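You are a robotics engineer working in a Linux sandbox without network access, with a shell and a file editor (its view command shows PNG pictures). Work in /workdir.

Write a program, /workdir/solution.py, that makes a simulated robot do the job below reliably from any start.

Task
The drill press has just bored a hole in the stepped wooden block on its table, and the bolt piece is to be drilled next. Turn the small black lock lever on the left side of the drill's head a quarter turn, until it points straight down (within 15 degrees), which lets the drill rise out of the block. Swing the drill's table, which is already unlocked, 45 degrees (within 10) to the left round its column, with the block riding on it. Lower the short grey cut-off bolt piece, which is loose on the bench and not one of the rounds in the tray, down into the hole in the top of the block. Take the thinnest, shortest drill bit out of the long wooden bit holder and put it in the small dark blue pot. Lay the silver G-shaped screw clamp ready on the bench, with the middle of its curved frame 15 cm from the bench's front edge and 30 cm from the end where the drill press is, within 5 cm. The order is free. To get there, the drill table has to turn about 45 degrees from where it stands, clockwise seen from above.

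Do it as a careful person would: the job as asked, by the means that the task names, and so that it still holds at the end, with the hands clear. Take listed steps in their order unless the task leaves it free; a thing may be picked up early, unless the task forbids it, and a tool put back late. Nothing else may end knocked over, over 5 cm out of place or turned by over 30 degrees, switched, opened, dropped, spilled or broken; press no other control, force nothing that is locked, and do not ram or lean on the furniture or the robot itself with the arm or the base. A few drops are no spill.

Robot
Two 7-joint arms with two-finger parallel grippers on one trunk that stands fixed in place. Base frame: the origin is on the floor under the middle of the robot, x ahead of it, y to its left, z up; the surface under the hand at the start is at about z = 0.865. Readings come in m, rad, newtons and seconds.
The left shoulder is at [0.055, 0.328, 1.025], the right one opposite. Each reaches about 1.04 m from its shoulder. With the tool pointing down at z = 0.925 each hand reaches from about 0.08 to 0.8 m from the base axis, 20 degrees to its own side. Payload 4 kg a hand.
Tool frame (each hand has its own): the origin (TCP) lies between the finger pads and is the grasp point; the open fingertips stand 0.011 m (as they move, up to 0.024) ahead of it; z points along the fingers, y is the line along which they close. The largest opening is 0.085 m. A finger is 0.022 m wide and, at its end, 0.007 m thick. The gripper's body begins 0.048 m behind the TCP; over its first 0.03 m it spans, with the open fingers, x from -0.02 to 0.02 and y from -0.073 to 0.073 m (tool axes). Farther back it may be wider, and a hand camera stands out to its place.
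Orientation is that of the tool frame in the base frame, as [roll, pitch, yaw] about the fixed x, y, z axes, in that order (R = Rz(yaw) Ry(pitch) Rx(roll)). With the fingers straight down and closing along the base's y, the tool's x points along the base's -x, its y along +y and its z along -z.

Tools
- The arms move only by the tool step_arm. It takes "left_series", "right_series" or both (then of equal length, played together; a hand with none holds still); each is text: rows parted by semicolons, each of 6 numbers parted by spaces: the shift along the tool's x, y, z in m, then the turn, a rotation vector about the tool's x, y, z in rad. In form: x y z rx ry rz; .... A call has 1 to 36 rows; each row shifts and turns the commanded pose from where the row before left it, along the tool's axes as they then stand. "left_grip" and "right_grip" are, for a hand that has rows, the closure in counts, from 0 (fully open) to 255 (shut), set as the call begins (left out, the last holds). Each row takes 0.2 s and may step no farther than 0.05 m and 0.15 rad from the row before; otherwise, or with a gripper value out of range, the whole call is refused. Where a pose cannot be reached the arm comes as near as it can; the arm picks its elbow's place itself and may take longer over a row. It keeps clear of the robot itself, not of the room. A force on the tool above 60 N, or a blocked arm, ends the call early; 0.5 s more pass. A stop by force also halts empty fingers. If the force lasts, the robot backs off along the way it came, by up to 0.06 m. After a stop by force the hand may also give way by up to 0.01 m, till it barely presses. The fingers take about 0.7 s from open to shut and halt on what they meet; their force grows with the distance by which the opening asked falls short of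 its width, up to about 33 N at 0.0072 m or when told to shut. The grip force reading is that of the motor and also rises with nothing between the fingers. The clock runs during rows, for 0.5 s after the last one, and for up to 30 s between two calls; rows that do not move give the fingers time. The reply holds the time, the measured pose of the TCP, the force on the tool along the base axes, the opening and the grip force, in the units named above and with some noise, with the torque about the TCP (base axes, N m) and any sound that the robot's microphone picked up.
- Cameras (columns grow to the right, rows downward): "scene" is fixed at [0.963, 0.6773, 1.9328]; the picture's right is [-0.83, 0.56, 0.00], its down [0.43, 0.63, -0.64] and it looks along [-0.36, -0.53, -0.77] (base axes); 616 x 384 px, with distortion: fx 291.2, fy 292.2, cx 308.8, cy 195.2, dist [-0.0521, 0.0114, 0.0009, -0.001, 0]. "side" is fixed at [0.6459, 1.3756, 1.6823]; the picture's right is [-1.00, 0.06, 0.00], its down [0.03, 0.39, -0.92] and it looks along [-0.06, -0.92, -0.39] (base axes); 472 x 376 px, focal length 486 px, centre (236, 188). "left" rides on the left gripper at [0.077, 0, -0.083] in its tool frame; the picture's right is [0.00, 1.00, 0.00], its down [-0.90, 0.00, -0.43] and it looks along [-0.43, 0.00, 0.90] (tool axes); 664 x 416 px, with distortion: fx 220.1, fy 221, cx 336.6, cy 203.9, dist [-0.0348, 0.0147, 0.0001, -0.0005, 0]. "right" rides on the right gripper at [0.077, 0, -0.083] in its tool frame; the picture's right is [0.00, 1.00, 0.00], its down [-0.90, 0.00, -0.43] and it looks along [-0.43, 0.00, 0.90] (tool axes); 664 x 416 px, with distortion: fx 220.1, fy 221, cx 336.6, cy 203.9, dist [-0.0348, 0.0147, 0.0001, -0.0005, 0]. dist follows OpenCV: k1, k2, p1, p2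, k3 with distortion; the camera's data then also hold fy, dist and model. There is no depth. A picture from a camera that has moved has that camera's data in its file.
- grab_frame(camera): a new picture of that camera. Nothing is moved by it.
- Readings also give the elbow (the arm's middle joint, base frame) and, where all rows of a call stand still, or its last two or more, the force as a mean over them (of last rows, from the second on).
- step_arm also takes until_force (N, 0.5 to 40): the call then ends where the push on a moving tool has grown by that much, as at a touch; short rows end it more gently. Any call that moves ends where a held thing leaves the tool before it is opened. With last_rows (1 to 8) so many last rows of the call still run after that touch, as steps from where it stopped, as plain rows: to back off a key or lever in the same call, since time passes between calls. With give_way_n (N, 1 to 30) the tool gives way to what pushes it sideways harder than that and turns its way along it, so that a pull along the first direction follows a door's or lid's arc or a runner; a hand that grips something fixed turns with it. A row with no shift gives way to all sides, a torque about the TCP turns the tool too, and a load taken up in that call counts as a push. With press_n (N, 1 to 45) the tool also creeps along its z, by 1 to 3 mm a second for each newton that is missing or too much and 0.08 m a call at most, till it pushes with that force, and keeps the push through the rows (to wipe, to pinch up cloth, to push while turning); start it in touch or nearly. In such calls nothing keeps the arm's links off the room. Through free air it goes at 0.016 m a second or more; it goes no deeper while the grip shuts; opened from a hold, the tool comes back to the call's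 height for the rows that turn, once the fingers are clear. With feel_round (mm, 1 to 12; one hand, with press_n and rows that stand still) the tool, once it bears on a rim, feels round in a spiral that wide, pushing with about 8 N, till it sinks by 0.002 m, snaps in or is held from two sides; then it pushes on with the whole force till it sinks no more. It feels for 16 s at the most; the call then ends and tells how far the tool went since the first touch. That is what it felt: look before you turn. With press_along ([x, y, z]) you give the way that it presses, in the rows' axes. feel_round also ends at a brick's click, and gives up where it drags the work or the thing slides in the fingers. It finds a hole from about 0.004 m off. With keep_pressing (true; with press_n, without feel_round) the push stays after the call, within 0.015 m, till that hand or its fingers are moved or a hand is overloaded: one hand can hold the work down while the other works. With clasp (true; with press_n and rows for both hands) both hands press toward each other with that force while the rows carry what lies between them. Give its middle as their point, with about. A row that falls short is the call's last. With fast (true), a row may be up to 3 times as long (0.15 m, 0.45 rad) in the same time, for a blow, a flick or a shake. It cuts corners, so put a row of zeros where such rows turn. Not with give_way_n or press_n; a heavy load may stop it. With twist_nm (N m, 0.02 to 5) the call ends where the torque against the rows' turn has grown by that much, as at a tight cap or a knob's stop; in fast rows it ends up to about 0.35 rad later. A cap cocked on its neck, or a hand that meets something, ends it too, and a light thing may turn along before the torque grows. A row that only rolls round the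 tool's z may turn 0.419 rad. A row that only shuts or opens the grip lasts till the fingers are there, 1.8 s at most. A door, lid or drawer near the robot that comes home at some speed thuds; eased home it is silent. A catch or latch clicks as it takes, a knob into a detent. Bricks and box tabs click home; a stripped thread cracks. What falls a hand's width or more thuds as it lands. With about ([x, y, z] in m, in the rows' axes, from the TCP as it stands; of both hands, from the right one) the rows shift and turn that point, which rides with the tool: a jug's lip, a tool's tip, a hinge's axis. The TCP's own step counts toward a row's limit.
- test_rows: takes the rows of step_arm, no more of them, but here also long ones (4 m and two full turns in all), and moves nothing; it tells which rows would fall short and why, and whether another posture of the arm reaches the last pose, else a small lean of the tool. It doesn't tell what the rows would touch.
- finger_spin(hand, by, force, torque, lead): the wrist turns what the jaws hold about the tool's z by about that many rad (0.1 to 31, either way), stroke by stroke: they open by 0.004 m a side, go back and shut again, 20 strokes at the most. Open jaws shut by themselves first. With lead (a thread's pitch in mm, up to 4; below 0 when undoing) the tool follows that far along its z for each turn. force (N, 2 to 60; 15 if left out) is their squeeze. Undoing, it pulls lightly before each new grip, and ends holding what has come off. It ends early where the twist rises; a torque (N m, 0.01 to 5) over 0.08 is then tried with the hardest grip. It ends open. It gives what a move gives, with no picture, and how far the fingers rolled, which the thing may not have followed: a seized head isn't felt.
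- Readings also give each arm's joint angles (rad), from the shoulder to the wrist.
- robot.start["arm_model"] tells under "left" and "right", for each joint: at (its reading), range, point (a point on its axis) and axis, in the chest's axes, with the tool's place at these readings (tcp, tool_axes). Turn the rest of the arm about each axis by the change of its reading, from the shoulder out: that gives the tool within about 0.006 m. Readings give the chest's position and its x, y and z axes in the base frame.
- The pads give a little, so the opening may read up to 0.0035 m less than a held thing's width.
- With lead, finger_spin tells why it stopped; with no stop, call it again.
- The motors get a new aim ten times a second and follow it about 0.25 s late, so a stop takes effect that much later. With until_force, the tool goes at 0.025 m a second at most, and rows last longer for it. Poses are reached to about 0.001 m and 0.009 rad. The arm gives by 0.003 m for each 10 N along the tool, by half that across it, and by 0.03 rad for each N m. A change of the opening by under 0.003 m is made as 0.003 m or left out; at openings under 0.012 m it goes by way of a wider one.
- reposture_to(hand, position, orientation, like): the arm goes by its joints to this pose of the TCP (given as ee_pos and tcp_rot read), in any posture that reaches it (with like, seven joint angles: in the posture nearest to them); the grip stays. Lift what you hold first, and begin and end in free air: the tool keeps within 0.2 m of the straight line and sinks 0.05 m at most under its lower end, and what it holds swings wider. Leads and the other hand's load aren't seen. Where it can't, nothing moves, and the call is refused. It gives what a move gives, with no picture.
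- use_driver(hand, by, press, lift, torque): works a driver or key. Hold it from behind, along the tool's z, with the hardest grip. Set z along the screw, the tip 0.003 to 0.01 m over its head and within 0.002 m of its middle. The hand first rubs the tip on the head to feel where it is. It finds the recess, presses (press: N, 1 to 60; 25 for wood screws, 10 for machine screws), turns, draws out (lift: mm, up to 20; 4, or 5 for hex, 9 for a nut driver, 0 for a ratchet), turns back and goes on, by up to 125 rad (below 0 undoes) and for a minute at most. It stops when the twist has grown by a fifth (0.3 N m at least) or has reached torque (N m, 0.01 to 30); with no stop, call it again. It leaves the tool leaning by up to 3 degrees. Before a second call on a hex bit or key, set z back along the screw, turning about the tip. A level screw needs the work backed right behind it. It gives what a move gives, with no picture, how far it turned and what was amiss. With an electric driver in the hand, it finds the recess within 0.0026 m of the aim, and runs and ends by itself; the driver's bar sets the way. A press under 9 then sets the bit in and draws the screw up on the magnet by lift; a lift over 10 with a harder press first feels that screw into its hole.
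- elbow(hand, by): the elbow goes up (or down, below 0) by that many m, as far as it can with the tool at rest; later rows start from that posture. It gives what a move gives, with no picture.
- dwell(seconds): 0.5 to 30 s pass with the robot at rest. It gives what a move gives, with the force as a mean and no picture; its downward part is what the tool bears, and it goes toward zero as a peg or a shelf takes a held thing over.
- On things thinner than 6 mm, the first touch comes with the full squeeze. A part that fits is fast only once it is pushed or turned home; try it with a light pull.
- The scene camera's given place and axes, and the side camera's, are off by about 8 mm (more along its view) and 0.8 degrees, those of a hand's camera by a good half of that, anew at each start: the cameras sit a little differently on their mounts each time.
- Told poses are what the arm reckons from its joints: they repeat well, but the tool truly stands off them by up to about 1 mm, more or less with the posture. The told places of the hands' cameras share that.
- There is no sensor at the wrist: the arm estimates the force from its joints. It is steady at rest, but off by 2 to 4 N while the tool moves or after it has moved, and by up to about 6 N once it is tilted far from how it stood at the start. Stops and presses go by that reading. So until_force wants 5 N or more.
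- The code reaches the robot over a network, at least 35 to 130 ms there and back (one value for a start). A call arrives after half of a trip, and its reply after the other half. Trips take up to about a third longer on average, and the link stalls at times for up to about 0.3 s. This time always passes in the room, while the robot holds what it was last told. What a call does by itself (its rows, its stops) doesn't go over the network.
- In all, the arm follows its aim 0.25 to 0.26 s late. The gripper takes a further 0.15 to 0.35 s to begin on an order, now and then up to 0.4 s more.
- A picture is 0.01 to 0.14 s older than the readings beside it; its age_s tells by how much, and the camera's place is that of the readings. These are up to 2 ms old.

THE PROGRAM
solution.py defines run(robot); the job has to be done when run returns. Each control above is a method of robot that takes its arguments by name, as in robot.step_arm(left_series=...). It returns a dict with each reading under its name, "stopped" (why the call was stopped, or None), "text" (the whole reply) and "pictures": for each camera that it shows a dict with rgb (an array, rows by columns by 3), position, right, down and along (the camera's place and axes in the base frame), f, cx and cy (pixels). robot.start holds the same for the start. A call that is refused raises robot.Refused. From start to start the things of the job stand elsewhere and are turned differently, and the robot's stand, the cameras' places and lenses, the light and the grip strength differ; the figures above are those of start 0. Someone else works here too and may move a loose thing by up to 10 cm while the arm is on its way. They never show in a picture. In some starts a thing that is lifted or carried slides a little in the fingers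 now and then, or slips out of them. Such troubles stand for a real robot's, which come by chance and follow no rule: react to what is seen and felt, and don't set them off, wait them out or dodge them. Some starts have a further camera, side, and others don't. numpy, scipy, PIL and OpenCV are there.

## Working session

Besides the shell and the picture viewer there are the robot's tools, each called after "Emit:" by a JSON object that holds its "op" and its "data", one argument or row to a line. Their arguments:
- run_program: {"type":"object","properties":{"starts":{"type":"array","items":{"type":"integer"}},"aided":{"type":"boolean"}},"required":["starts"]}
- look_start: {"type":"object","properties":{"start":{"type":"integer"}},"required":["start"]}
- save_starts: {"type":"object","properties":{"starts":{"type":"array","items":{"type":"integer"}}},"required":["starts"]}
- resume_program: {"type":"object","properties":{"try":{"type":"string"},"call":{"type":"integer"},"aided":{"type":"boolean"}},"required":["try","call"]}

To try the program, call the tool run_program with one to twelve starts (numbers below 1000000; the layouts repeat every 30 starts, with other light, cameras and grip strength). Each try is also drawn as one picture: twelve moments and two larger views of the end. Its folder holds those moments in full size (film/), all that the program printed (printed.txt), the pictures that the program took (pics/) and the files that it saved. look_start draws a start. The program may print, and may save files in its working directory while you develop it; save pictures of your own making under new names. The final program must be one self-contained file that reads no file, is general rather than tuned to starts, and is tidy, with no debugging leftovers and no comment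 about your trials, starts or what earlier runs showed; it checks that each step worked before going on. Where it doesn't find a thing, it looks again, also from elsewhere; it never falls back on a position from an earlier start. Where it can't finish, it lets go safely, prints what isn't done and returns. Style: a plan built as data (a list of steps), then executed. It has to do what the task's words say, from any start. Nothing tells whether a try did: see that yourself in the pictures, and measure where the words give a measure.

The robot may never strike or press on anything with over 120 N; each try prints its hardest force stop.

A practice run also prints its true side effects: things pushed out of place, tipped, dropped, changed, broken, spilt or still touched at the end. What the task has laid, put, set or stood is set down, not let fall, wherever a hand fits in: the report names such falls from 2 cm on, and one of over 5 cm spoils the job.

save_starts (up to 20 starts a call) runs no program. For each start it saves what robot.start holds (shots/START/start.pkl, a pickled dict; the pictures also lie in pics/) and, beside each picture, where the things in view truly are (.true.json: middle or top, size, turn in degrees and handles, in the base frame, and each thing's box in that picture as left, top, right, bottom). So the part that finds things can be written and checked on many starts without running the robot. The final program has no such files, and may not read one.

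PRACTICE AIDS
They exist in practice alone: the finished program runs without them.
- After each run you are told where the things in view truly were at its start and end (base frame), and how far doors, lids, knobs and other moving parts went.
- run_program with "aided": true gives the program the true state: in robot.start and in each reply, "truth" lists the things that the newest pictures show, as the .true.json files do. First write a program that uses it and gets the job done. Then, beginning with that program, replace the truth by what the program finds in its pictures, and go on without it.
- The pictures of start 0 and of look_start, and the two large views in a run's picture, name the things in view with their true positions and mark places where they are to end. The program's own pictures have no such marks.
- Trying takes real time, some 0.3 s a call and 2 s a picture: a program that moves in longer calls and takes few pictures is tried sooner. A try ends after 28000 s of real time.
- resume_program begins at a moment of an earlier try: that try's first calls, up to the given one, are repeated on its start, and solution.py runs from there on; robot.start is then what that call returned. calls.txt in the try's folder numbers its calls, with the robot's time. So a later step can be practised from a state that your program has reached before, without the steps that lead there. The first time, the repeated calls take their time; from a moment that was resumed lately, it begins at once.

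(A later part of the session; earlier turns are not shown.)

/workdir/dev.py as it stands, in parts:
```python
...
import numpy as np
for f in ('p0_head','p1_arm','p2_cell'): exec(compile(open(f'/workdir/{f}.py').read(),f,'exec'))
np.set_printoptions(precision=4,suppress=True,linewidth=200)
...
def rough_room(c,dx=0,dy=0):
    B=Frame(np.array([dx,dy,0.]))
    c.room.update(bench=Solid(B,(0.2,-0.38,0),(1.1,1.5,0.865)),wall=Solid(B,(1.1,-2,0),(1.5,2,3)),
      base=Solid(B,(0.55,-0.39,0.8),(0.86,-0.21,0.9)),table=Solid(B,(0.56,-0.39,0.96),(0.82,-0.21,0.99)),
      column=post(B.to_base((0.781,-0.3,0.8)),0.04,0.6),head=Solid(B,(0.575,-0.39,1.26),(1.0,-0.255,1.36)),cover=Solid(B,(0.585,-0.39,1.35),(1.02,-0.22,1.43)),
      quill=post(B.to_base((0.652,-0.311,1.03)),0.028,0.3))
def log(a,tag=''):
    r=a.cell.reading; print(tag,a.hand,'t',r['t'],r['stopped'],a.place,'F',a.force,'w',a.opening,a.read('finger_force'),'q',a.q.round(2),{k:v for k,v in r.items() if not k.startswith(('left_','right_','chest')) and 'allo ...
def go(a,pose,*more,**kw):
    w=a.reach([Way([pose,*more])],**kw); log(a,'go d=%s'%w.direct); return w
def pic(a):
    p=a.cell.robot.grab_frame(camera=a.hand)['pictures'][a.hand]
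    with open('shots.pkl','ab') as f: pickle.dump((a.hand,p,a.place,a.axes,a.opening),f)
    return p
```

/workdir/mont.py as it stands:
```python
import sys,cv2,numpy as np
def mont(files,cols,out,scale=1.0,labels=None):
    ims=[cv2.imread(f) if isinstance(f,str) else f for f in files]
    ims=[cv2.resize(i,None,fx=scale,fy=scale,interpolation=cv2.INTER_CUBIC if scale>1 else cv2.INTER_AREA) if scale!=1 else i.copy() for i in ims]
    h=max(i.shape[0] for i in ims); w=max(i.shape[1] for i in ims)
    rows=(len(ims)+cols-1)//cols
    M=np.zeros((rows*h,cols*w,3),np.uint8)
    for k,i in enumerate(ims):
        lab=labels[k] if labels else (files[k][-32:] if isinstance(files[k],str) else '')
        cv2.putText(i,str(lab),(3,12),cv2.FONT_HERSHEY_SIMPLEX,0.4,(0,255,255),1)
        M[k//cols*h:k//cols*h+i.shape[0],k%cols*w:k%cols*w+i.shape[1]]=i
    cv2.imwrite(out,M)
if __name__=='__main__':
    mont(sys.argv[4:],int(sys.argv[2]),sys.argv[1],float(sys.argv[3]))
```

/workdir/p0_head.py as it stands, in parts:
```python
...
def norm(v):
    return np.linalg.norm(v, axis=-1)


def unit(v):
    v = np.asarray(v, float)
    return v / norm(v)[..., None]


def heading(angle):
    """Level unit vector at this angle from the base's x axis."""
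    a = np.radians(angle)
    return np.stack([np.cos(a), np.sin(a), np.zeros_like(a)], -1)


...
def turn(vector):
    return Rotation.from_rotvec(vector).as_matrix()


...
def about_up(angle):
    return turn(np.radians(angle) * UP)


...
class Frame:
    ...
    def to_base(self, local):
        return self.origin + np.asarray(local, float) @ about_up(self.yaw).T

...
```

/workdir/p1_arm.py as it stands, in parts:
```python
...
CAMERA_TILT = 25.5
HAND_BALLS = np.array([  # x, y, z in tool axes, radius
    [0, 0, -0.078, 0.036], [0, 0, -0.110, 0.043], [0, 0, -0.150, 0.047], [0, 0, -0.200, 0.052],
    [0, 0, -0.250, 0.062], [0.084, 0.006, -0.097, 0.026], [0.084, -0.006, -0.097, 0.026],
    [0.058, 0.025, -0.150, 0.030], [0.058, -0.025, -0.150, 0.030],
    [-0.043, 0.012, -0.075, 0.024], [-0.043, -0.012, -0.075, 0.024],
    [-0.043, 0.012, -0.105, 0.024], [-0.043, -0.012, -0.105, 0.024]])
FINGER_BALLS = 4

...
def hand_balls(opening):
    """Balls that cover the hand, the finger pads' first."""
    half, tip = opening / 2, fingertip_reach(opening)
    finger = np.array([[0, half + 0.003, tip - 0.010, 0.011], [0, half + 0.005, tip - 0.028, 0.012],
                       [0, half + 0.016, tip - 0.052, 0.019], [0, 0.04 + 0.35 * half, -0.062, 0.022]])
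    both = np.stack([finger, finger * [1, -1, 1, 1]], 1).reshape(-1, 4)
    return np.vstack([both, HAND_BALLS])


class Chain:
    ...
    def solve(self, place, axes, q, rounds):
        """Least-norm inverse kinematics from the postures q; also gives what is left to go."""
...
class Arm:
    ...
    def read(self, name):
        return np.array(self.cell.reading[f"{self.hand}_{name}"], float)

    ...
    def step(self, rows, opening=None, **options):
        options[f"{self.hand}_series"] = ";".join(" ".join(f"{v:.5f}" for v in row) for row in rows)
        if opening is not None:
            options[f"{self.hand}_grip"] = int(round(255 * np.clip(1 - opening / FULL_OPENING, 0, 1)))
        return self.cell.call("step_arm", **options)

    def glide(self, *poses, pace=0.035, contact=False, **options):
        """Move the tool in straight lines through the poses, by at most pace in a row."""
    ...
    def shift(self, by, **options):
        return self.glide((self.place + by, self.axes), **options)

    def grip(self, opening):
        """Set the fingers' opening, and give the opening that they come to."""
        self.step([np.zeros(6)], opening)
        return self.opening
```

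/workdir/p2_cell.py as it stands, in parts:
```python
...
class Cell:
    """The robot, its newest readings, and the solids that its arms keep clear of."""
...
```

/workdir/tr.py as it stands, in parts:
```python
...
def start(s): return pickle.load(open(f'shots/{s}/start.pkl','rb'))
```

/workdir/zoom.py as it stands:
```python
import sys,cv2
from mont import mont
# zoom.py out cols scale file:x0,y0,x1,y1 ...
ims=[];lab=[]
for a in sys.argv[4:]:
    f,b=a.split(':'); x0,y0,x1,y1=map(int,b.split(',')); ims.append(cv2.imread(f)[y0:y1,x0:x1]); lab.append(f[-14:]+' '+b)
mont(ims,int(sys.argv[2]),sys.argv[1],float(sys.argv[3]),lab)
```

View /workdir/v/a.png

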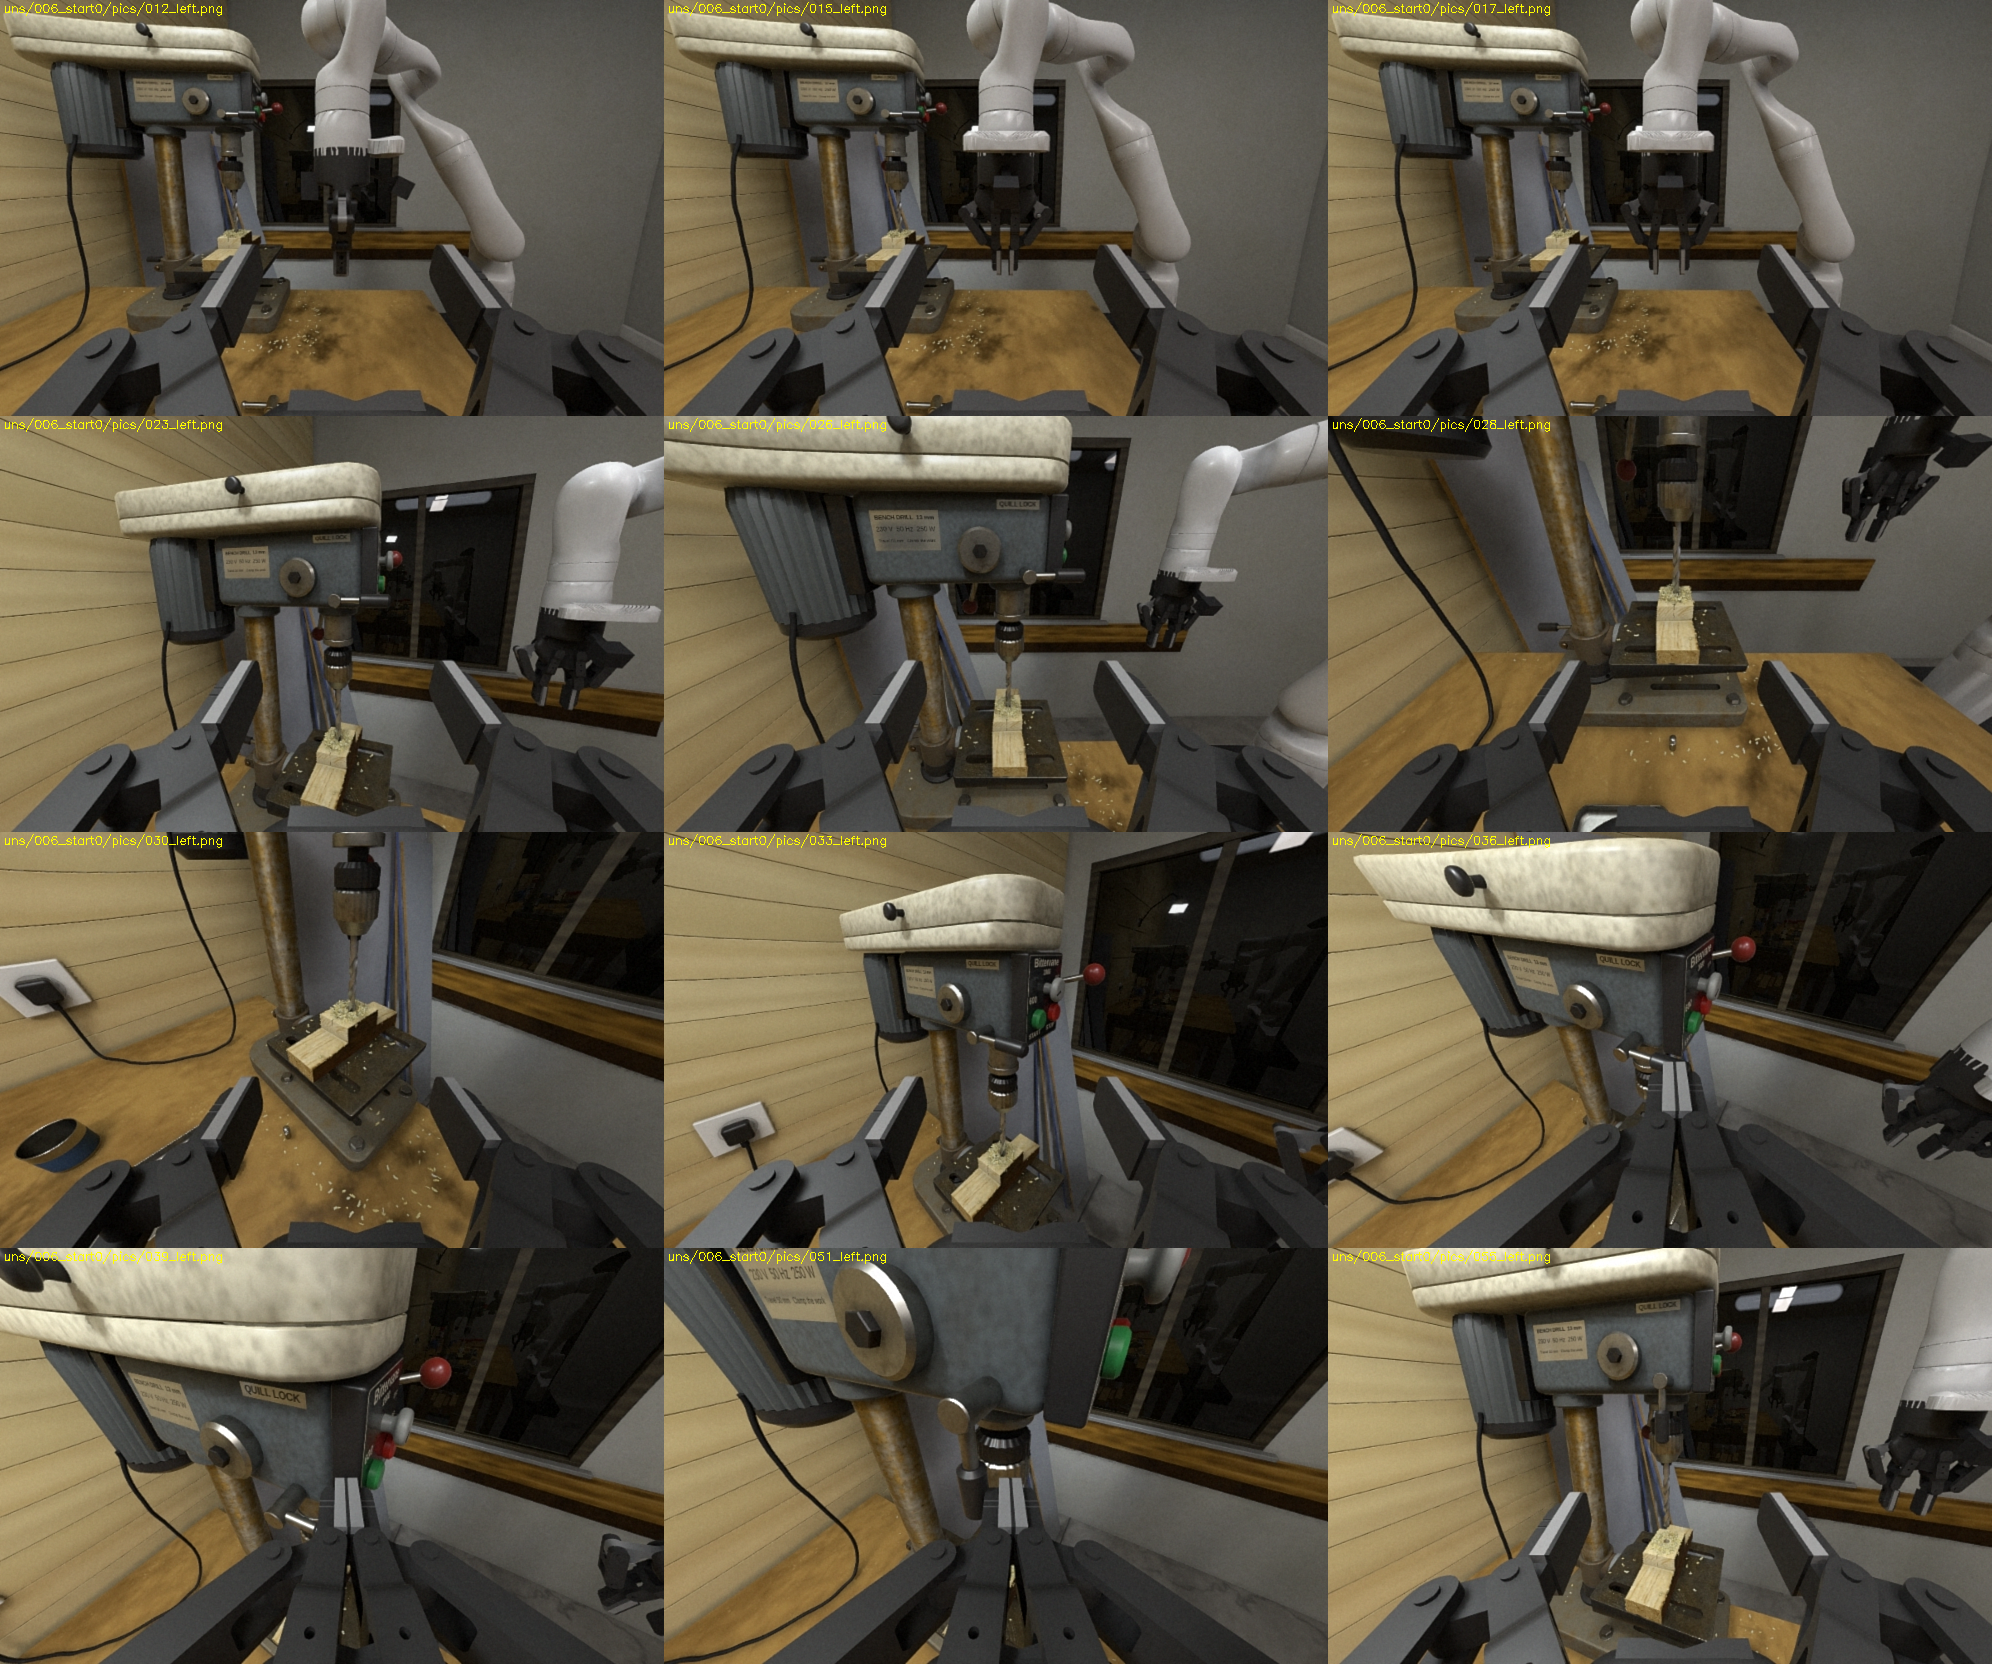

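```bash
cd /workdir; cat > p3_cam.py <<'E'


# ---------------------------------------------------------------- pictures

class Mount:
    """How a hand camera truly sits: a shift and a turn from its told place, in its own axes."""

    def __init__(self):
        self.error = np.zeros(6)


class Shot:
    """A hand camera's picture, with the camera's lens and place."""

    def __init__(self, picture, mount, tool, opening):
        self.rgb = np.asarray(picture["rgb"], np.float32)
        self.mount, self.tool, self.opening = mount, tool, opening
        self.told_place = np.array(picture["position"], float)
        told = np.stack([picture["right"], picture["down"], picture["along"]], 1)
        self.told_axes = Rotation.from_matrix(told).as_matrix()
        self.focal = np.array([picture["f"], picture.get("fy", picture["f"])], float)
        self.centre = np.array([picture["cx"], picture["cy"]], float)
        self.lens = np.array(picture.get("dist", np.zeros(5)), float)

    place = property(lambda self: self.told_place + self.told_axes @ self.mount.error[:3])
    axes = property(lambda self: self.told_axes @ turn(self.mount.error[3:]))

    def distort(self, flat):
        k1, k2, p1, p2, k3 = self.lens
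        x, y = flat[..., 0], flat[..., 1]
        r2 = x * x + y * y
        radial = 1 + r2 * (k1 + r2 * (k2 + r2 * k3))
        return np.stack([x * radial + 2 * p1 * x * y + p2 * (r2 + 2 * x * x),
                         y * radial + 2 * p2 * x * y + p1 * (r2 + 2 * y * y)], -1)

    def project(self, points):
        """Pixels (column, row) of points; far outside the picture for points behind the camera."""
        local = (np.asarray(points, float) - self.place) @ self.axes
        flat = np.where(local[..., 2:] > 0.005, local[..., :2] / np.maximum(local[..., 2:], 0.005), 3.0)
        return self.distort(np.clip(flat, -3, 3)) * self.focal + self.centre

    def rays(self, pixels):
        target = (np.asarray(pixels, float) - self.centre) / self.focal
        flat = target
        for _ in range(8):
            flat = flat + target - self.distort(flat)
        return unit(np.concatenate([flat, np.ones_like(flat[..., :1])], -1)) @ self.axes.T

    def on_level(self, pixels, z):
        """Where the rays through these pixels meet the level z."""
        rays = self.rays(pixels)
        return self.place + rays * ((z - self.place[2]) / np.minimum(rays[..., 2:], -1e-3))
E
cat > dv.py <<'E'
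import json,pickle,sys,time,os,glob
import numpy as np
for f in sorted(glob.glob('/workdir/p[0-9]_*.py')): exec(compile(open(f).read(),f,'exec'))
np.set_printoptions(precision=4,suppress=True,linewidth=200)
from mont import mont
def load(run,mounts=None):
    mounts=mounts or {h:Mount() for h in HANDS}; out=[]
    with open(glob.glob(f'/workdir/runs/{run}*/shots.pkl')[0],'rb') as f:
        while True:
            try: h,p,pl,ax,op=pickle.load(f)[:5]
            except EOFError: break
            s=Shot(p,mounts[h],(pl,ax),op); s.hand=h; out.append(s)
    return out
def bgr(s,k=1):
    im=np.clip(s.rgb if hasattr(s,'rgb') else s,0,255).astype(np.uint8)
    im=np.ascontiguousarray(im[...,::-1]) if im.ndim==3 else cv2.cvtColor(im,cv2.COLOR_GRAY2BGR)
    return cv2.resize(im,None,fx=k,fy=k,interpolation=cv2.INTER_CUBIC) if k!=1 else im
def poly(im,s,pts,k=1,col=(0,255,0),closed=False):
    pts=np.array(pts,float)
    if closed: pts=np.vstack([pts,pts[:1]])
    P=np.concatenate([np.linspace(a,b,8) for a,b in zip(pts,pts[1:])]); u=s.project(P)
    if np.abs(u).max()<1100: cv2.polylines(im,[np.round(((u+.5)*k-.5)*16).astype(np.int32)],False,col,1,cv2.LINE_AA,4)
def wire(im,s,so,k=1,col=(0,255,0)):
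    l,h,r=np.array(so.low),np.array(so.high),so.rounding; ring=[]
    for (cx,cy),a0 in zip([(h[0]-r,h[1]-r),(l[0]+r,h[1]-r),(l[0]+r,l[1]+r),(h[0]-r,l[1]+r)],(0,90,180,270)):
        ring+=[np.array([cx,cy,0])+r*heading(a0+a) for a in((0,30,60,90) if r else (0,))]
    ring=np.array(ring)
    for z in(l[2],h[2]): poly(im,s,so.frame.to_base(ring+[0,0,z]),k,col,True)
    for p in ring[::max(1,len(ring)//4)]: poly(im,s,so.frame.to_base([p+[0,0,l[2]],p+[0,0,h[2]]]),k,col)
def mark(im,s,p,k=1,col=(0,0,255),r=4):
    for u in np.atleast_2d(s.project(p)):
        if np.abs(u).max()<2000: cv2.circle(im,tuple(np.round(((u+.5)*k-.5)*16).astype(int).tolist()),int(r*16),col,1,cv2.LINE_AA,4)
def tri(obs):
    A=np.zeros((3,3));b=np.zeros(3)
    for s,u in obs:
        r=s.rays(u); M=np.eye(3)-np.outer(r,r); A+=M; b+=M@s.place
    p=np.linalg.solve(A,b); return p,[float(norm(s.project(p)-u).round(1)) for s,u in obs]
E
cat > t2.py <<'E'
from dv import *
S=load('006'); ims=[]
for s,R,w in ((S[0],aim(180,90),0.01),(S[2],aim(180,90)@about_up(90),0.03)):
    im=bgr(s,4)
    for b in hand_balls(w):
        c=np.array([0.42,-0.14,1.05])+R@b[:3]; mark(im,s,c,4,r=4*220*b[3]/((c-s.place)@s.axes[:,2]),col=(0,255,0))
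    ims.append(cv2.convertScaleAbs(im[0:1200,1050:1750],alpha=1.8))
mont(ims,2,'v/a.png',0.8)
E
python3 t2.py
```

```text
(no output)
```

View /workdir/v/a.png

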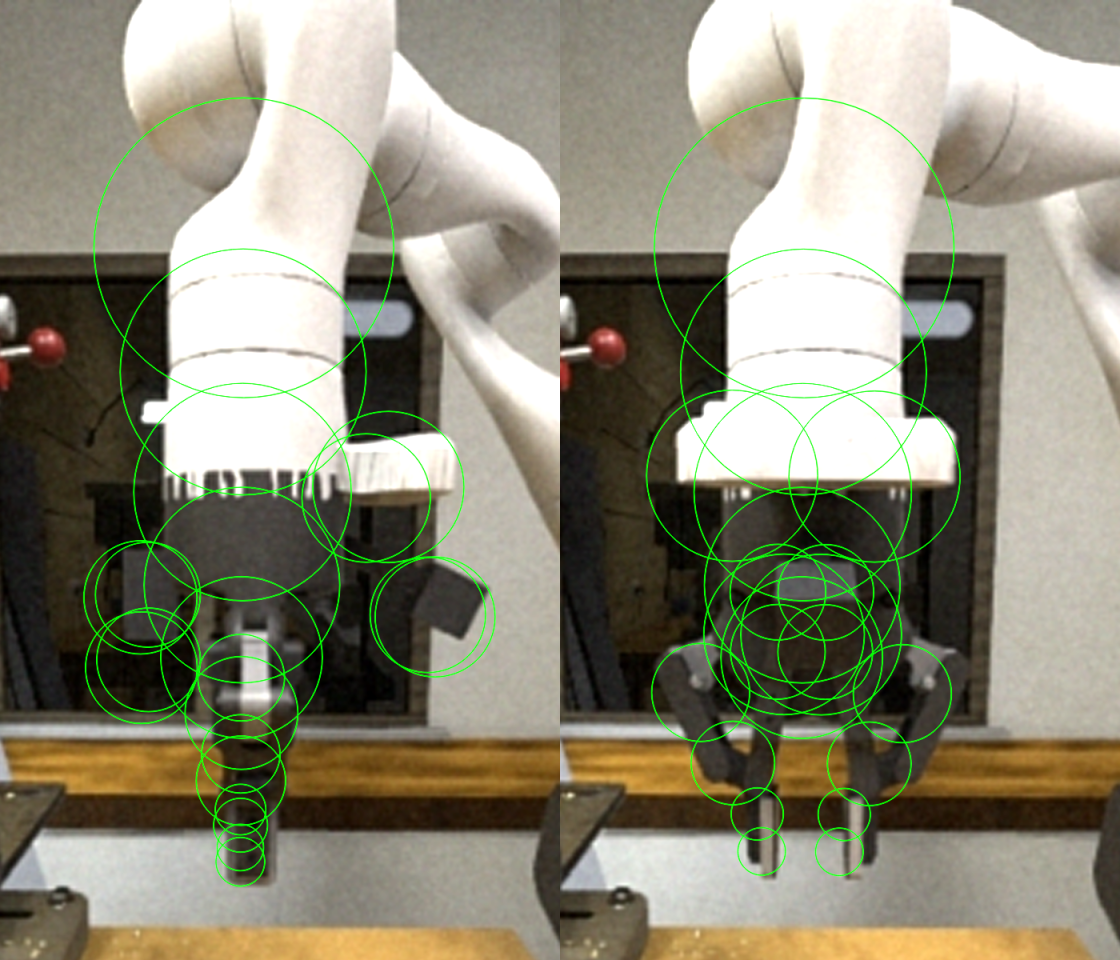

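```bash
cd /workdir; python3 - <<'E'
s=open('p1_arm.py').read()
a=s.index('HAND_BALLS = np'); b=s.index('FINGER_BALLS = 4')
s=s[:a]+'''HAND_BALLS = np.array([  # x, y, z in tool axes, radius
    [0, 0, -0.080, 0.034], [0, 0, -0.112, 0.041], [0, 0, -0.150, 0.044], [0, 0, -0.195, 0.048],
    [0, 0, -0.250, 0.060], [0.086, 0.006, -0.098, 0.022], [0.086, -0.006, -0.098, 0.022],
    [0.062, 0.026, -0.152, 0.028], [0.062, -0.026, -0.152, 0.028],
    [-0.036, 0.010, -0.097, 0.021], [-0.036, -0.010, -0.097, 0.021],
    [-0.036, 0.010, -0.117, 0.021], [-0.036, -0.010, -0.117, 0.021]])
'''+s[b:]
s=s.replace("[0, half + 0.016, tip - 0.052, 0.019], [0, 0.04 + 0.35 * half, -0.062, 0.022]","[0, half + 0.016, tip - 0.050, 0.019], [0, 0.044 + 0.25 * half, -0.064, 0.022]")
open('p1_arm.py','w').write(s)
s=open('dev.py').read()
s=s.replace("for f in ('p0_head','p1_arm','p2_cell'): exec(compile(open(f'/workdir/{f}.py').read(),f,'exec'))","from dv import *")
s+='''
def patch(robot):
    if 'arm_model' not in robot.start: robot.start['arm_model']=pickle.load(open('/workdir/shots/0/start.pkl','rb'))['arm_model']
def true(c,cams=('side',)):
    out={}
    for k in cams:
        r=c.robot.grab_frame(camera=k)
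        for t in r['truth']: out[t['name']]=t
    return out
'''
open('dev.py','w').write(s)
E
cat > solution.py <<'E'
import sys; sys.path.insert(0,'/workdir')
from dev import *
def run(robot):
    patch(robot); c=Cell(robot); rough_room(c); L,Rr=c.arms['left'],c.arms['right']
    B=np.array([0.656,-0.183,0.865]); R=aim(-35,50); L.grip(0.035)
    off=R@np.array([-0.009,0,0.0215]); g=B+[0,0,0.0175]-off
    go(L,(g-R[:,2]*0.10,R),(g,R),margin=-0.02); pic(L)
    L.glide((g-R[:,2]*0.04,R)); pic(L)
    L.glide((g,R),pace=0.01); pic(L); L.grip(0); log(L,'grip'); pic(L)
    L.glide((g+[0,0,0.02],R),(g-R[:,2]*0.08+[0,0,0.02],R),(np.array([0.6,0.1,1.0]),R)); log(L); pic(L)
    Rr.grip(0); P=np.array([0.781,-0.3,0.981])
    def push(a):
        R=aim(15-a*0.8,35); return P+about_up(-a)@np.array([-0.198,-0.085-0.009,0])-R[:,2]*0.016,R
    p,R2=push(-5); go(Rr,(p-R2[:,2]*0.06,R2),(p,R2),push(20),push(45),touch=('table',),margin=-0.03); pic(Rr); Rr.glide((p,R2)); pic(Rr)
    for a in range(0,46,5): Rr.glide(push(a),pace=0.01,contact=True); log(Rr,str(a))
    pic(Rr); p,R2=push(40); Rr.glide((p-R2[:,2]*0.06,R2),contact=True); Rr.grip(0.085)
    del c.room['table']
    R2=aim(-30,50)
    for p in ([0.60,-0.18,1.11],[0.66,-0.21,1.07]):
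        go(Rr,(np.array(p),R2),margin=-0.03); pic(Rr)
    Rr.glide((np.array([0.6,-0.2,1.1]),R2),(np.array([0.42,-0.35,1.1]),aim(0,60)))
    T=true(c,('side','scene')); print(T['drill table'],T['holding block bore'],T['split holding block'])
    H=np.array(T['holding block bore']['top'])+[0,0,0.025]
    R=aim(-50,50); off=R@np.array([-0.009,0,0.0215]); t=H+[0,0,0.0175]-off
    go(L,(t+[0,0,0.06]-heading(-50)*0.08,R),margin=-0.03); pic(L)
    for d in ([0.03,0,0.02],[0.02,0.015,0.008],[0.02,-0.015,0.008],[0,0,0.004]):
        L.glide((t+[0,0,d[2]]-heading(-50)*d[0]+heading(40)*d[1],R)); pic(L)
    L.glide((t-[0,0,0.013],R),pace=0.003,until_force=6,contact=True); log(L,'down'); pic(L)
    T=true(c,('left',)); print(T.get('cut-off bolt piece'),T.get('holding block bore'))
E
```

```text
(no output)
```

Emit:
{"op": "resume_program", "data": {
  "try": "006_start0",
  "call": 48,
  "aided": true
}}

```text
refused: call: 1 to 46 in that try
```

Emit:
{"op": "resume_program", "data": {
  "try": "006_start0",
  "call": 46,
  "aided": true
}}

```text
start 0: the program crashed; ended at 120 s after 38 calls; force stops 0; side effects: bolt piece is still touched; picture: runs/007_start0/film.png
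truly, at the start (base frame, m): quill lock lever middle [0.61, -0.253, 1.272], turned to 90.0 degrees (shut 0.0, open 90.0); drill table middle [0.676, -0.297, 0.978], turned to 0.0 degrees (shut 0.0, open 60.0); cut-off bolt piece middle [0.656, -0.183, 0.878], turned -9.0 degrees; holding block bore top [0.652, -0.311, 1.009], turned -90.0 degrees; 3 mm drill bit middle [0.91, 0.436, 0.903], turned 30.0 degrees; dip pot middle [0.851, 0.048, 0.89], turned 48.0 degrees; rusty screw clamp middle [0.547, 0.077, 0.877], turned -91.0 degrees; workbench top [0.65, 0.54, 0.865], turned -90.0 degrees; chuck sleeve middle [0.652, -0.311, 1.155], turned to 0.0 degrees (shut -290.0, open 700.0); 9.5 mm drill bit middle [0.652, -0.311, 1.089], turned -90.0 degrees; chuck collar middle [0.652, -0.311, 1.179], turned to -0.0 degrees (shut 0.0, open 360.0); vice screw middle [0.57, 0.369, 0.908], turned to -0.0 degrees (shut -4200.0, open 3540.0); quill middle [0.652, -0.311, 1.256], slid to -0.0 (shut -0.036, open 0.014); split holding block middle [0.652, -0.305, 1.01], turned -90.0 degrees; vice jaw middle [0.57, 0.46, 0.897], slid to -0.0 (shut -0.035, open 0.03); drill vice middle [0.57, 0.447, 0.893], turned -90.0 degrees
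truly, at the end (base frame, m): quill lock lever middle [0.634, -0.251, 1.247], turned to 0.7 degrees (shut 0.0, open 90.0); drill table middle [0.708, -0.224, 0.978], turned to 44.6 degrees (shut 0.0, open 60.0); cut-off bolt piece middle [0.605, 0.096, 0.973], turned -9.0 degrees; holding block bore top [0.681, -0.217, 1.009], turned -135.0 degrees; dip pot middle [0.851, 0.048, 0.89], turned 48.0 degrees; rusty screw clamp middle [0.547, 0.077, 0.877], turned -91.0 degrees; workbench top [0.65, 0.54, 0.865], turned -90.0 degrees; clamp pad middle [0.51, 0.067, 0.877], slid to 0.0 (shut -0.034, open 0.058); steel round middle [0.69, 0.023, 0.874], turned 25.0 degrees; steel round middle [0.719, 0.009, 0.874], turned -15.0 degrees; clamp screw middle [0.508, -0.028, 0.878], turned to 0.0 degrees (shut -6120.0, open 10440.0); brass round middle [0.713, -0.022, 0.874], turned 70.0 degrees; stock tray middle [0.71, -0.03, 0.873], turned -90.0 degrees; thread tap middle [0.675, 0.255, 0.874], turned -10.0 degrees; aluminium round middle [0.683, -0.077, 0.874], turned 12.0 degrees; 9.5 mm drill bit middle [0.652, -0.311, 1.125], turned -90.0 degrees
truly, parts that move: quill lock lever turns from 0 (shut) to 90 (open) degrees: 90 at the start, 0.7 to 90 on the way, 0.7 at the end; drill table turns from 0 (shut) to 60 (open) degrees: 0 at the start, 0 to 44.6 on the way, 44.6 at the end; chuck sleeve turns from -290 (shut) to 700 (open) degrees: 0 at the start, 0 to 0 on the way, 0 at the end; chuck collar turns from 0 (shut) to 360 (open) degrees: -0 at the start, -0 to -0 on the way, -0 at the end; vice screw turns from -4200 (shut) to 3540 (open) degrees: -0 at the start, -0 to -0 on the way, -0 at the end; quill slides from -36 (shut) to 14 (open) mm: -0 at the start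, -36 to -0 on the way, -36 at the end; vice jaw slides from -35 (shut) to 30 (open) mm: -0 at the start, -0 to -0 on the way, -0 at the end; clamp screw turns from -6120 (shut) to 10440 (open) degrees: 0 at the start, 0 to 0 on the way, 0 at the end
  0.71 -0.65  1.44  1.03  0.59 -0.9 ] {}
grip left t 84.5 None [ 0.6503 -0.1789  0.9046] F [-1.5 -0.9  0.5] w 0.0095 32.9 q [ 0.46  0.92 -0.58  1.26  1.12  0.55 -0.91] {}
 left t 87.5 None [0.5995 0.1001 0.9995] F [-0.7 -0.8 -1.7] w 0.0095 33.0 q [-0.39  0.53 -0.99  1.84  0.84  0.37 -0.45] {}
go d=False right t 100.2 None [ 0.5332 -0.4309  1.0244] F [ 0.9  0.5 -1.3] w 0.0 24.3 q [-1.03  0.24 -0.43  2.19  1.67 -0.65 -0.95] {}
0 right t 102.1 None [ 0.5702 -0.3979  0.9909] F [ 2.2  1.  -2.3] w 0.0 25.2 q [-0.83  0.33 -0.46  2.24  1.18 -0.46 -0.6 ] {}
5 right t 103.3 None [ 0.5625 -0.3795  0.9902] F [ 1.4 -1.1  0.4] w 0.0 24.4 q [-0.71  0.28 -0.4   2.32  0.89 -0.45 -0.43] {}
10 right t 104.4 None [ 0.5567 -0.3598  0.9898] F [ 1.9 -1.8 -3.9] w 0.0 24.4 q [-0.51  0.23 -0.32  2.38  0.54 -0.44 -0.25] {}
15 right t 105.6 None [ 0.552  -0.3404  0.9903] F [ 1.7 -2.2 -1.7] w 0.0 24.7 q [-0.31  0.2  -0.23  2.41  0.22 -0.43 -0.08] {}
20 right t 106.7 None [ 0.5498 -0.32    0.9905] F [ 0.6 -1.2 -1.5] w 0.0 24.3 q [-0.05  0.19 -0.12  2.42 -0.2  -0.44  0.15] {}
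25 right t 107.7 None [ 0.5489 -0.2999  0.9906] F [ 2.7 -1.1 -1.3] w 0.0 24.6 q [ 0.18  0.2  -0.04  2.41 -0.59 -0.47  0.36] {}
30 right t 108.6 None [ 0.5489 -0.2808  0.9901] F [ 1.7 -0.9 -0.5] w 0.0 24.9 q [ 0.35  0.22 -0.01  2.37 -0.93 -0.54  0.54] {}
35 right t 109.8 None [ 0.5519 -0.2606  0.9899] F [-0.1 -1.5 -2.1] w 0.0 24.9 q [ 0.46  0.25 -0.    2.31 -1.18 -0.59  0.67] {}
40 right t 110.9 None [ 0.5568 -0.24    0.9898] F [-0.7 -1.9 -1.7] w 0.0 24.5 q [ 0.56  0.3  -0.02  2.24 -1.39 -0.7   0.74] {}
45 right t 111.8 None [ 0.5624 -0.2226  0.9905] F [-0.2 -1.1 -2.6] w 0.0 24.4 q [ 0.61  0.35 -0.03  2.15 -1.55 -0.77  0.82] {}
go d=True right t 116.1 None [ 0.5997 -0.1801  1.1107] F [ 1.1  0.1 -1.7] w 0.0847 0.0 q [ 0.4   0.35 -0.28  1.46 -2.34 -1.16  1.71] {}
go d=True right t 117.3 None [ 0.6611 -0.2095  1.0699] F [-1.1  0.1 -1.6] w 0.0847 0.1 q [ 0.32  0.47 -0.24  1.43 -2.29 -1.04  1.73] {}
Traceback (most recent call last):
  File "solution.py", line 22, in run
    T=true(c,('side','scene')); print(T['drill table'],T['holding block bore'],T['split holding block'])
                                                                               ~^^^^^^^^^^^^^^^^^^^^^^^
KeyError: 'split holding block'
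```

```bash
cd /workdir; tail -4 runs/007_start0/calls.txt; cat > solution.py <<'E'
import sys; sys.path.insert(0,'/workdir')
from dev import *
def run(robot):
    patch(robot); c=Cell(robot); rough_room(c); L,Rr=c.arms['left'],c.arms['right']
    del c.room['table']
    H=np.array([0.6815,-0.2172,1.034])
    R=aim(-50,50); off=R@np.array([-0.009,0,0.0215]); t=H+[0,0,0.0175]-off
    go(L,(t+[0,0,0.06]-heading(-50)*0.08,R),margin=-0.03); pic(L)
    for d in ([0.03,0,0.02],[0.02,0.015,0.008],[0.02,-0.015,0.008],[0,0,0.004]):
        L.glide((t+[0,0,d[2]]-heading(-50)*d[0]+heading(40)*d[1],R)); pic(L)
    L.glide((t-[0,0,0.013],R),pace=0.003,until_force=6,contact=True); log(L,f'down {t}'); pic(L)
    T=true(c,('left',)); print(T.get('cut-off bolt piece'),T.get('holding block bore'))
    if L.place[2]>t[2]-0.005:
        L.step([np.zeros(6)]*3,press_n=10,feel_round=5,press_along=(-UP@L.axes).tolist()); log(L,'feel'); print(c.reading['text'][-400:]); pic(L)
        T=true(c,('left',)); print(T.get('cut-off bolt piece'),T.get('holding block bore'))
    L.grip(0.025); log(L); pic(L); L.shift(np.array([0,0,0.02])); pic(L);  L.shift(-heading(-50)*0.06); pic(L)
    T=true(c,('left',)); print(T.get('cut-off bolt piece'),T.get('holding block bore'))
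E
```

```text
81 117.4 s grab_frame
82 120.0 s step_arm
83 120.0 s grab_frame
84 120.1 s grab_frame
```

Emit:
{"op": "resume_program", "data": {
  "try": "007_start0",
  "call": 82,
  "aided": true
}}

```text
start 0: the program ran to its end; ended at 137 s after 23 calls; force stops 0; side effects: none; picture: runs/008_start0/film.png
truly, at the start (base frame, m): quill lock lever middle [0.61, -0.253, 1.272], turned to 90.0 degrees (shut 0.0, open 90.0); drill table middle [0.676, -0.297, 0.978], turned to 0.0 degrees (shut 0.0, open 60.0); cut-off bolt piece middle [0.656, -0.183, 0.878], turned -9.0 degrees; holding block bore top [0.652, -0.311, 1.009], turned -90.0 degrees; 3 mm drill bit middle [0.91, 0.436, 0.903], turned 30.0 degrees; dip pot middle [0.851, 0.048, 0.89], turned 48.0 degrees; rusty screw clamp middle [0.547, 0.077, 0.877], turned -91.0 degrees; workbench top [0.65, 0.54, 0.865], turned -90.0 degrees; chuck sleeve middle [0.652, -0.311, 1.155], turned to 0.0 degrees (shut -290.0, open 700.0); 9.5 mm drill bit middle [0.652, -0.311, 1.089], turned -90.0 degrees; chuck collar middle [0.652, -0.311, 1.179], turned to -0.0 degrees (shut 0.0, open 360.0); vice screw middle [0.57, 0.369, 0.908], turned to -0.0 degrees (shut -4200.0, open 3540.0); quill middle [0.652, -0.311, 1.256], slid to -0.0 (shut -0.036, open 0.014); split holding block middle [0.652, -0.305, 1.01], turned -90.0 degrees; vice jaw middle [0.57, 0.46, 0.897], slid to -0.0 (shut -0.035, open 0.03); drill vice middle [0.57, 0.447, 0.893], turned -90.0 degrees
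truly, at the end (base frame, m): quill lock lever middle [0.634, -0.251, 1.247], turned to 0.7 degrees (shut 0.0, open 90.0); drill table middle [0.708, -0.224, 0.978], turned to 44.6 degrees (shut 0.0, open 60.0); cut-off bolt piece middle [0.679, -0.219, 1.023], turned -22.0 degrees; holding block bore top [0.679, -0.219, 1.009], turned -135.0 degrees; dip pot middle [0.851, 0.048, 0.89], turned 48.0 degrees; rusty screw clamp middle [0.547, 0.077, 0.877], turned -91.0 degrees; workbench top [0.65, 0.54, 0.865], turned -90.0 degrees; split holding block middle [0.684, -0.216, 1.01], turned -135.0 degrees; 9.5 mm drill bit middle [0.652, -0.311, 1.125], turned -90.0 degrees; chuck sleeve middle [0.652, -0.311, 1.191], turned to 0.0 degrees (shut -290.0, open 700.0); chuck collar middle [0.652, -0.311, 1.215], turned to -0.0 degrees (shut 0.0, open 360.0); aluminium round middle [0.683, -0.077, 0.874], turned 12.0 degrees; table collar middle [0.781, -0.3, 0.96], slid to -0.013 (shut 0.0, open 0.13); brass round middle [0.736, -0.051, 0.874], turned -8.0 degrees; stock tray middle [0.71, -0.03, 0.873], turned -90.0 degrees; brass round middle [0.713, -0.022, 0.874], turned 70.0 degrees
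truly, parts that move: quill lock lever turns from 0 (shut) to 90 (open) degrees: 90 at the start, 0.7 to 90 on the way, 0.7 at the end; drill table turns from 0 (shut) to 60 (open) degrees: 0 at the start, 0 to 44.6 on the way, 44.6 at the end; chuck sleeve turns from -290 (shut) to 700 (open) degrees: 0 at the start, 0 to 0 on the way, 0 at the end; chuck collar turns from 0 (shut) to 360 (open) degrees: -0 at the start, -0 to -0 on the way, -0 at the end; vice screw turns from -4200 (shut) to 3540 (open) degrees: -0 at the start, -0 to -0 on the way, -0 at the end; quill slides from -36 (shut) to 14 (open) mm: -0 at the start, -0 to -0 on the way, -0 at the end; vice jaw slides from -35 (shut) to 30 (open) mm: -0 at the start, -0 to -0 on the way, -0 at the end; clamp pad slides from -34 (shut) to 58 (open) mm: 0 at the start, 0 to 0 on the way, 0 at the end
go d=True left t 122.5 None [ 0.6264 -0.1513  1.1325] F [-1.2  0.6 -2.5] w 0.0095 32.7 q [ 0.23  0.78 -1.06  0.98  0.8   1.   -0.21] {}
down [ 0.677  -0.2119  1.0738] left t 128.0 stopped in row 5 (left hand): the force on the tool changed by as much as was asked; the commanded pose now lies on the row's line, as far along as the tool got [ 0.6773 -0.2111  1.0735] F [-1.7  0.4  0.8] w 0.0095 32.8 q [ 0.4   0.97 -0.99  0.73  0.86  0.99 -0.14] {'stopped in row 5 (left hand)': "the force on the tool changed by as much as was asked; the commanded pose now lies on the row's line, as far along as the tool got"}
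{'name': 'cut-off bolt piece', 'centre': [0.682, -0.217, 1.047], 'size': [0.01, 0.01, 0.027], 'yaw': -24.0, 'tilt': 1, 'foot_top_z': [1.034, 1.061]} {'name': 'holding block bore', 'top': [0.681, -0.217, 1.009], 'size': [0.01, 0.01], 'yaw': -135.0}
feel left t 133.7 stopped in row 3 (left hand): it sank and bears again, or is held from two sides; the commanded pose is now the measured one [ 0.6752 -0.2138  1.0592] F [-0.6 -0.2  0.9] w 0.0095 32.4 q [ 0.39  0.97 -0.97  0.78  0.86  0.94 -0.16] {'the left tool went since the first touch': [-0.0021, -0.0023, -0.014], 'stopped in row 3 (left hand)': 'it sank and bears again, or is held from two sides; the commanded pose is now the measured one'}
ght_elbow: [-0.043, -0.3802, 1.4299]
left joints allow a turn about the tool's z of: [3.316, -3.491]
the left tool went since the first touch: [-0.0021, -0.0023, -0.014]
chest position: [-0.0001, 0.0001, 1.0247]
chest axes: [[1.0, 0.0, 0.0], [0.0, 1.0, 0.0], [0.0, 0.0, 1.0]]
stopped in row 3 (left hand): it sank and bears again, or is held from two sides; the commanded pose is now the measured one
{'name': 'cut-off bolt piece', 'centre': [0.68, -0.219, 1.033], 'size': [0.01, 0.01, 0.027], 'yaw': -23.0, 'tilt': 0, 'foot_top_z': [1.02, 1.047]} {'name': 'holding block bore', 'top': [0.679, -0.219, 1.009], 'size': [0.01, 0.01], 'yaw': -135.0}
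 left t 134.9 None [ 0.6752 -0.2138  1.059 ] F [-0.9 -0.1 -0.1] w 0.0248 0.0 q [ 0.39  0.97 -0.97  0.78  0.86  0.94 -0.16] {}
{'name': 'cut-off bolt piece', 'centre': [0.679, -0.219, 1.023], 'size': [0.01, 0.01, 0.027], 'yaw': -22.0, 'tilt': 0, 'foot_top_z': [1.009, 1.036]} {'name': 'holding block bore', 'top': [0.679, -0.219, 1.009], 'size': [0.01, 0.01], 'yaw': -135.0}
```

```bash
cd /workdir; A=($(ls runs/007_start0/pics/*_left.png runs/007_start0/pics/*_right.png| grep -v /000_)); B=($(ls runs/008_start0/pics/*_left.png | grep -v /000_)); echo ${A[@]##*/} ; echo ${B[@]##*/}; R=250,130,430,310; python3 zoom.py v/a.png 4 2.7 $(for f in ${A[@]:0:4} ${A[@]: -2} ${B[@]:0:6} ${B[@]: -6:1} ${B[@]: -4:3}; do echo $f:$R; done)
```

```text
063_left.png 065_left.png 067_left.png 069_left.png 072_left.png 078_right.png 081_right.png 093_right.png 098_right.png 100_right.png
106_left.png 108_left.png 110_left.png 112_left.png 115_left.png 117_left.png 118_left.png 121_left.png 122_left.png 124_left.png 126_left.png 128_left.png 129_left.png
```

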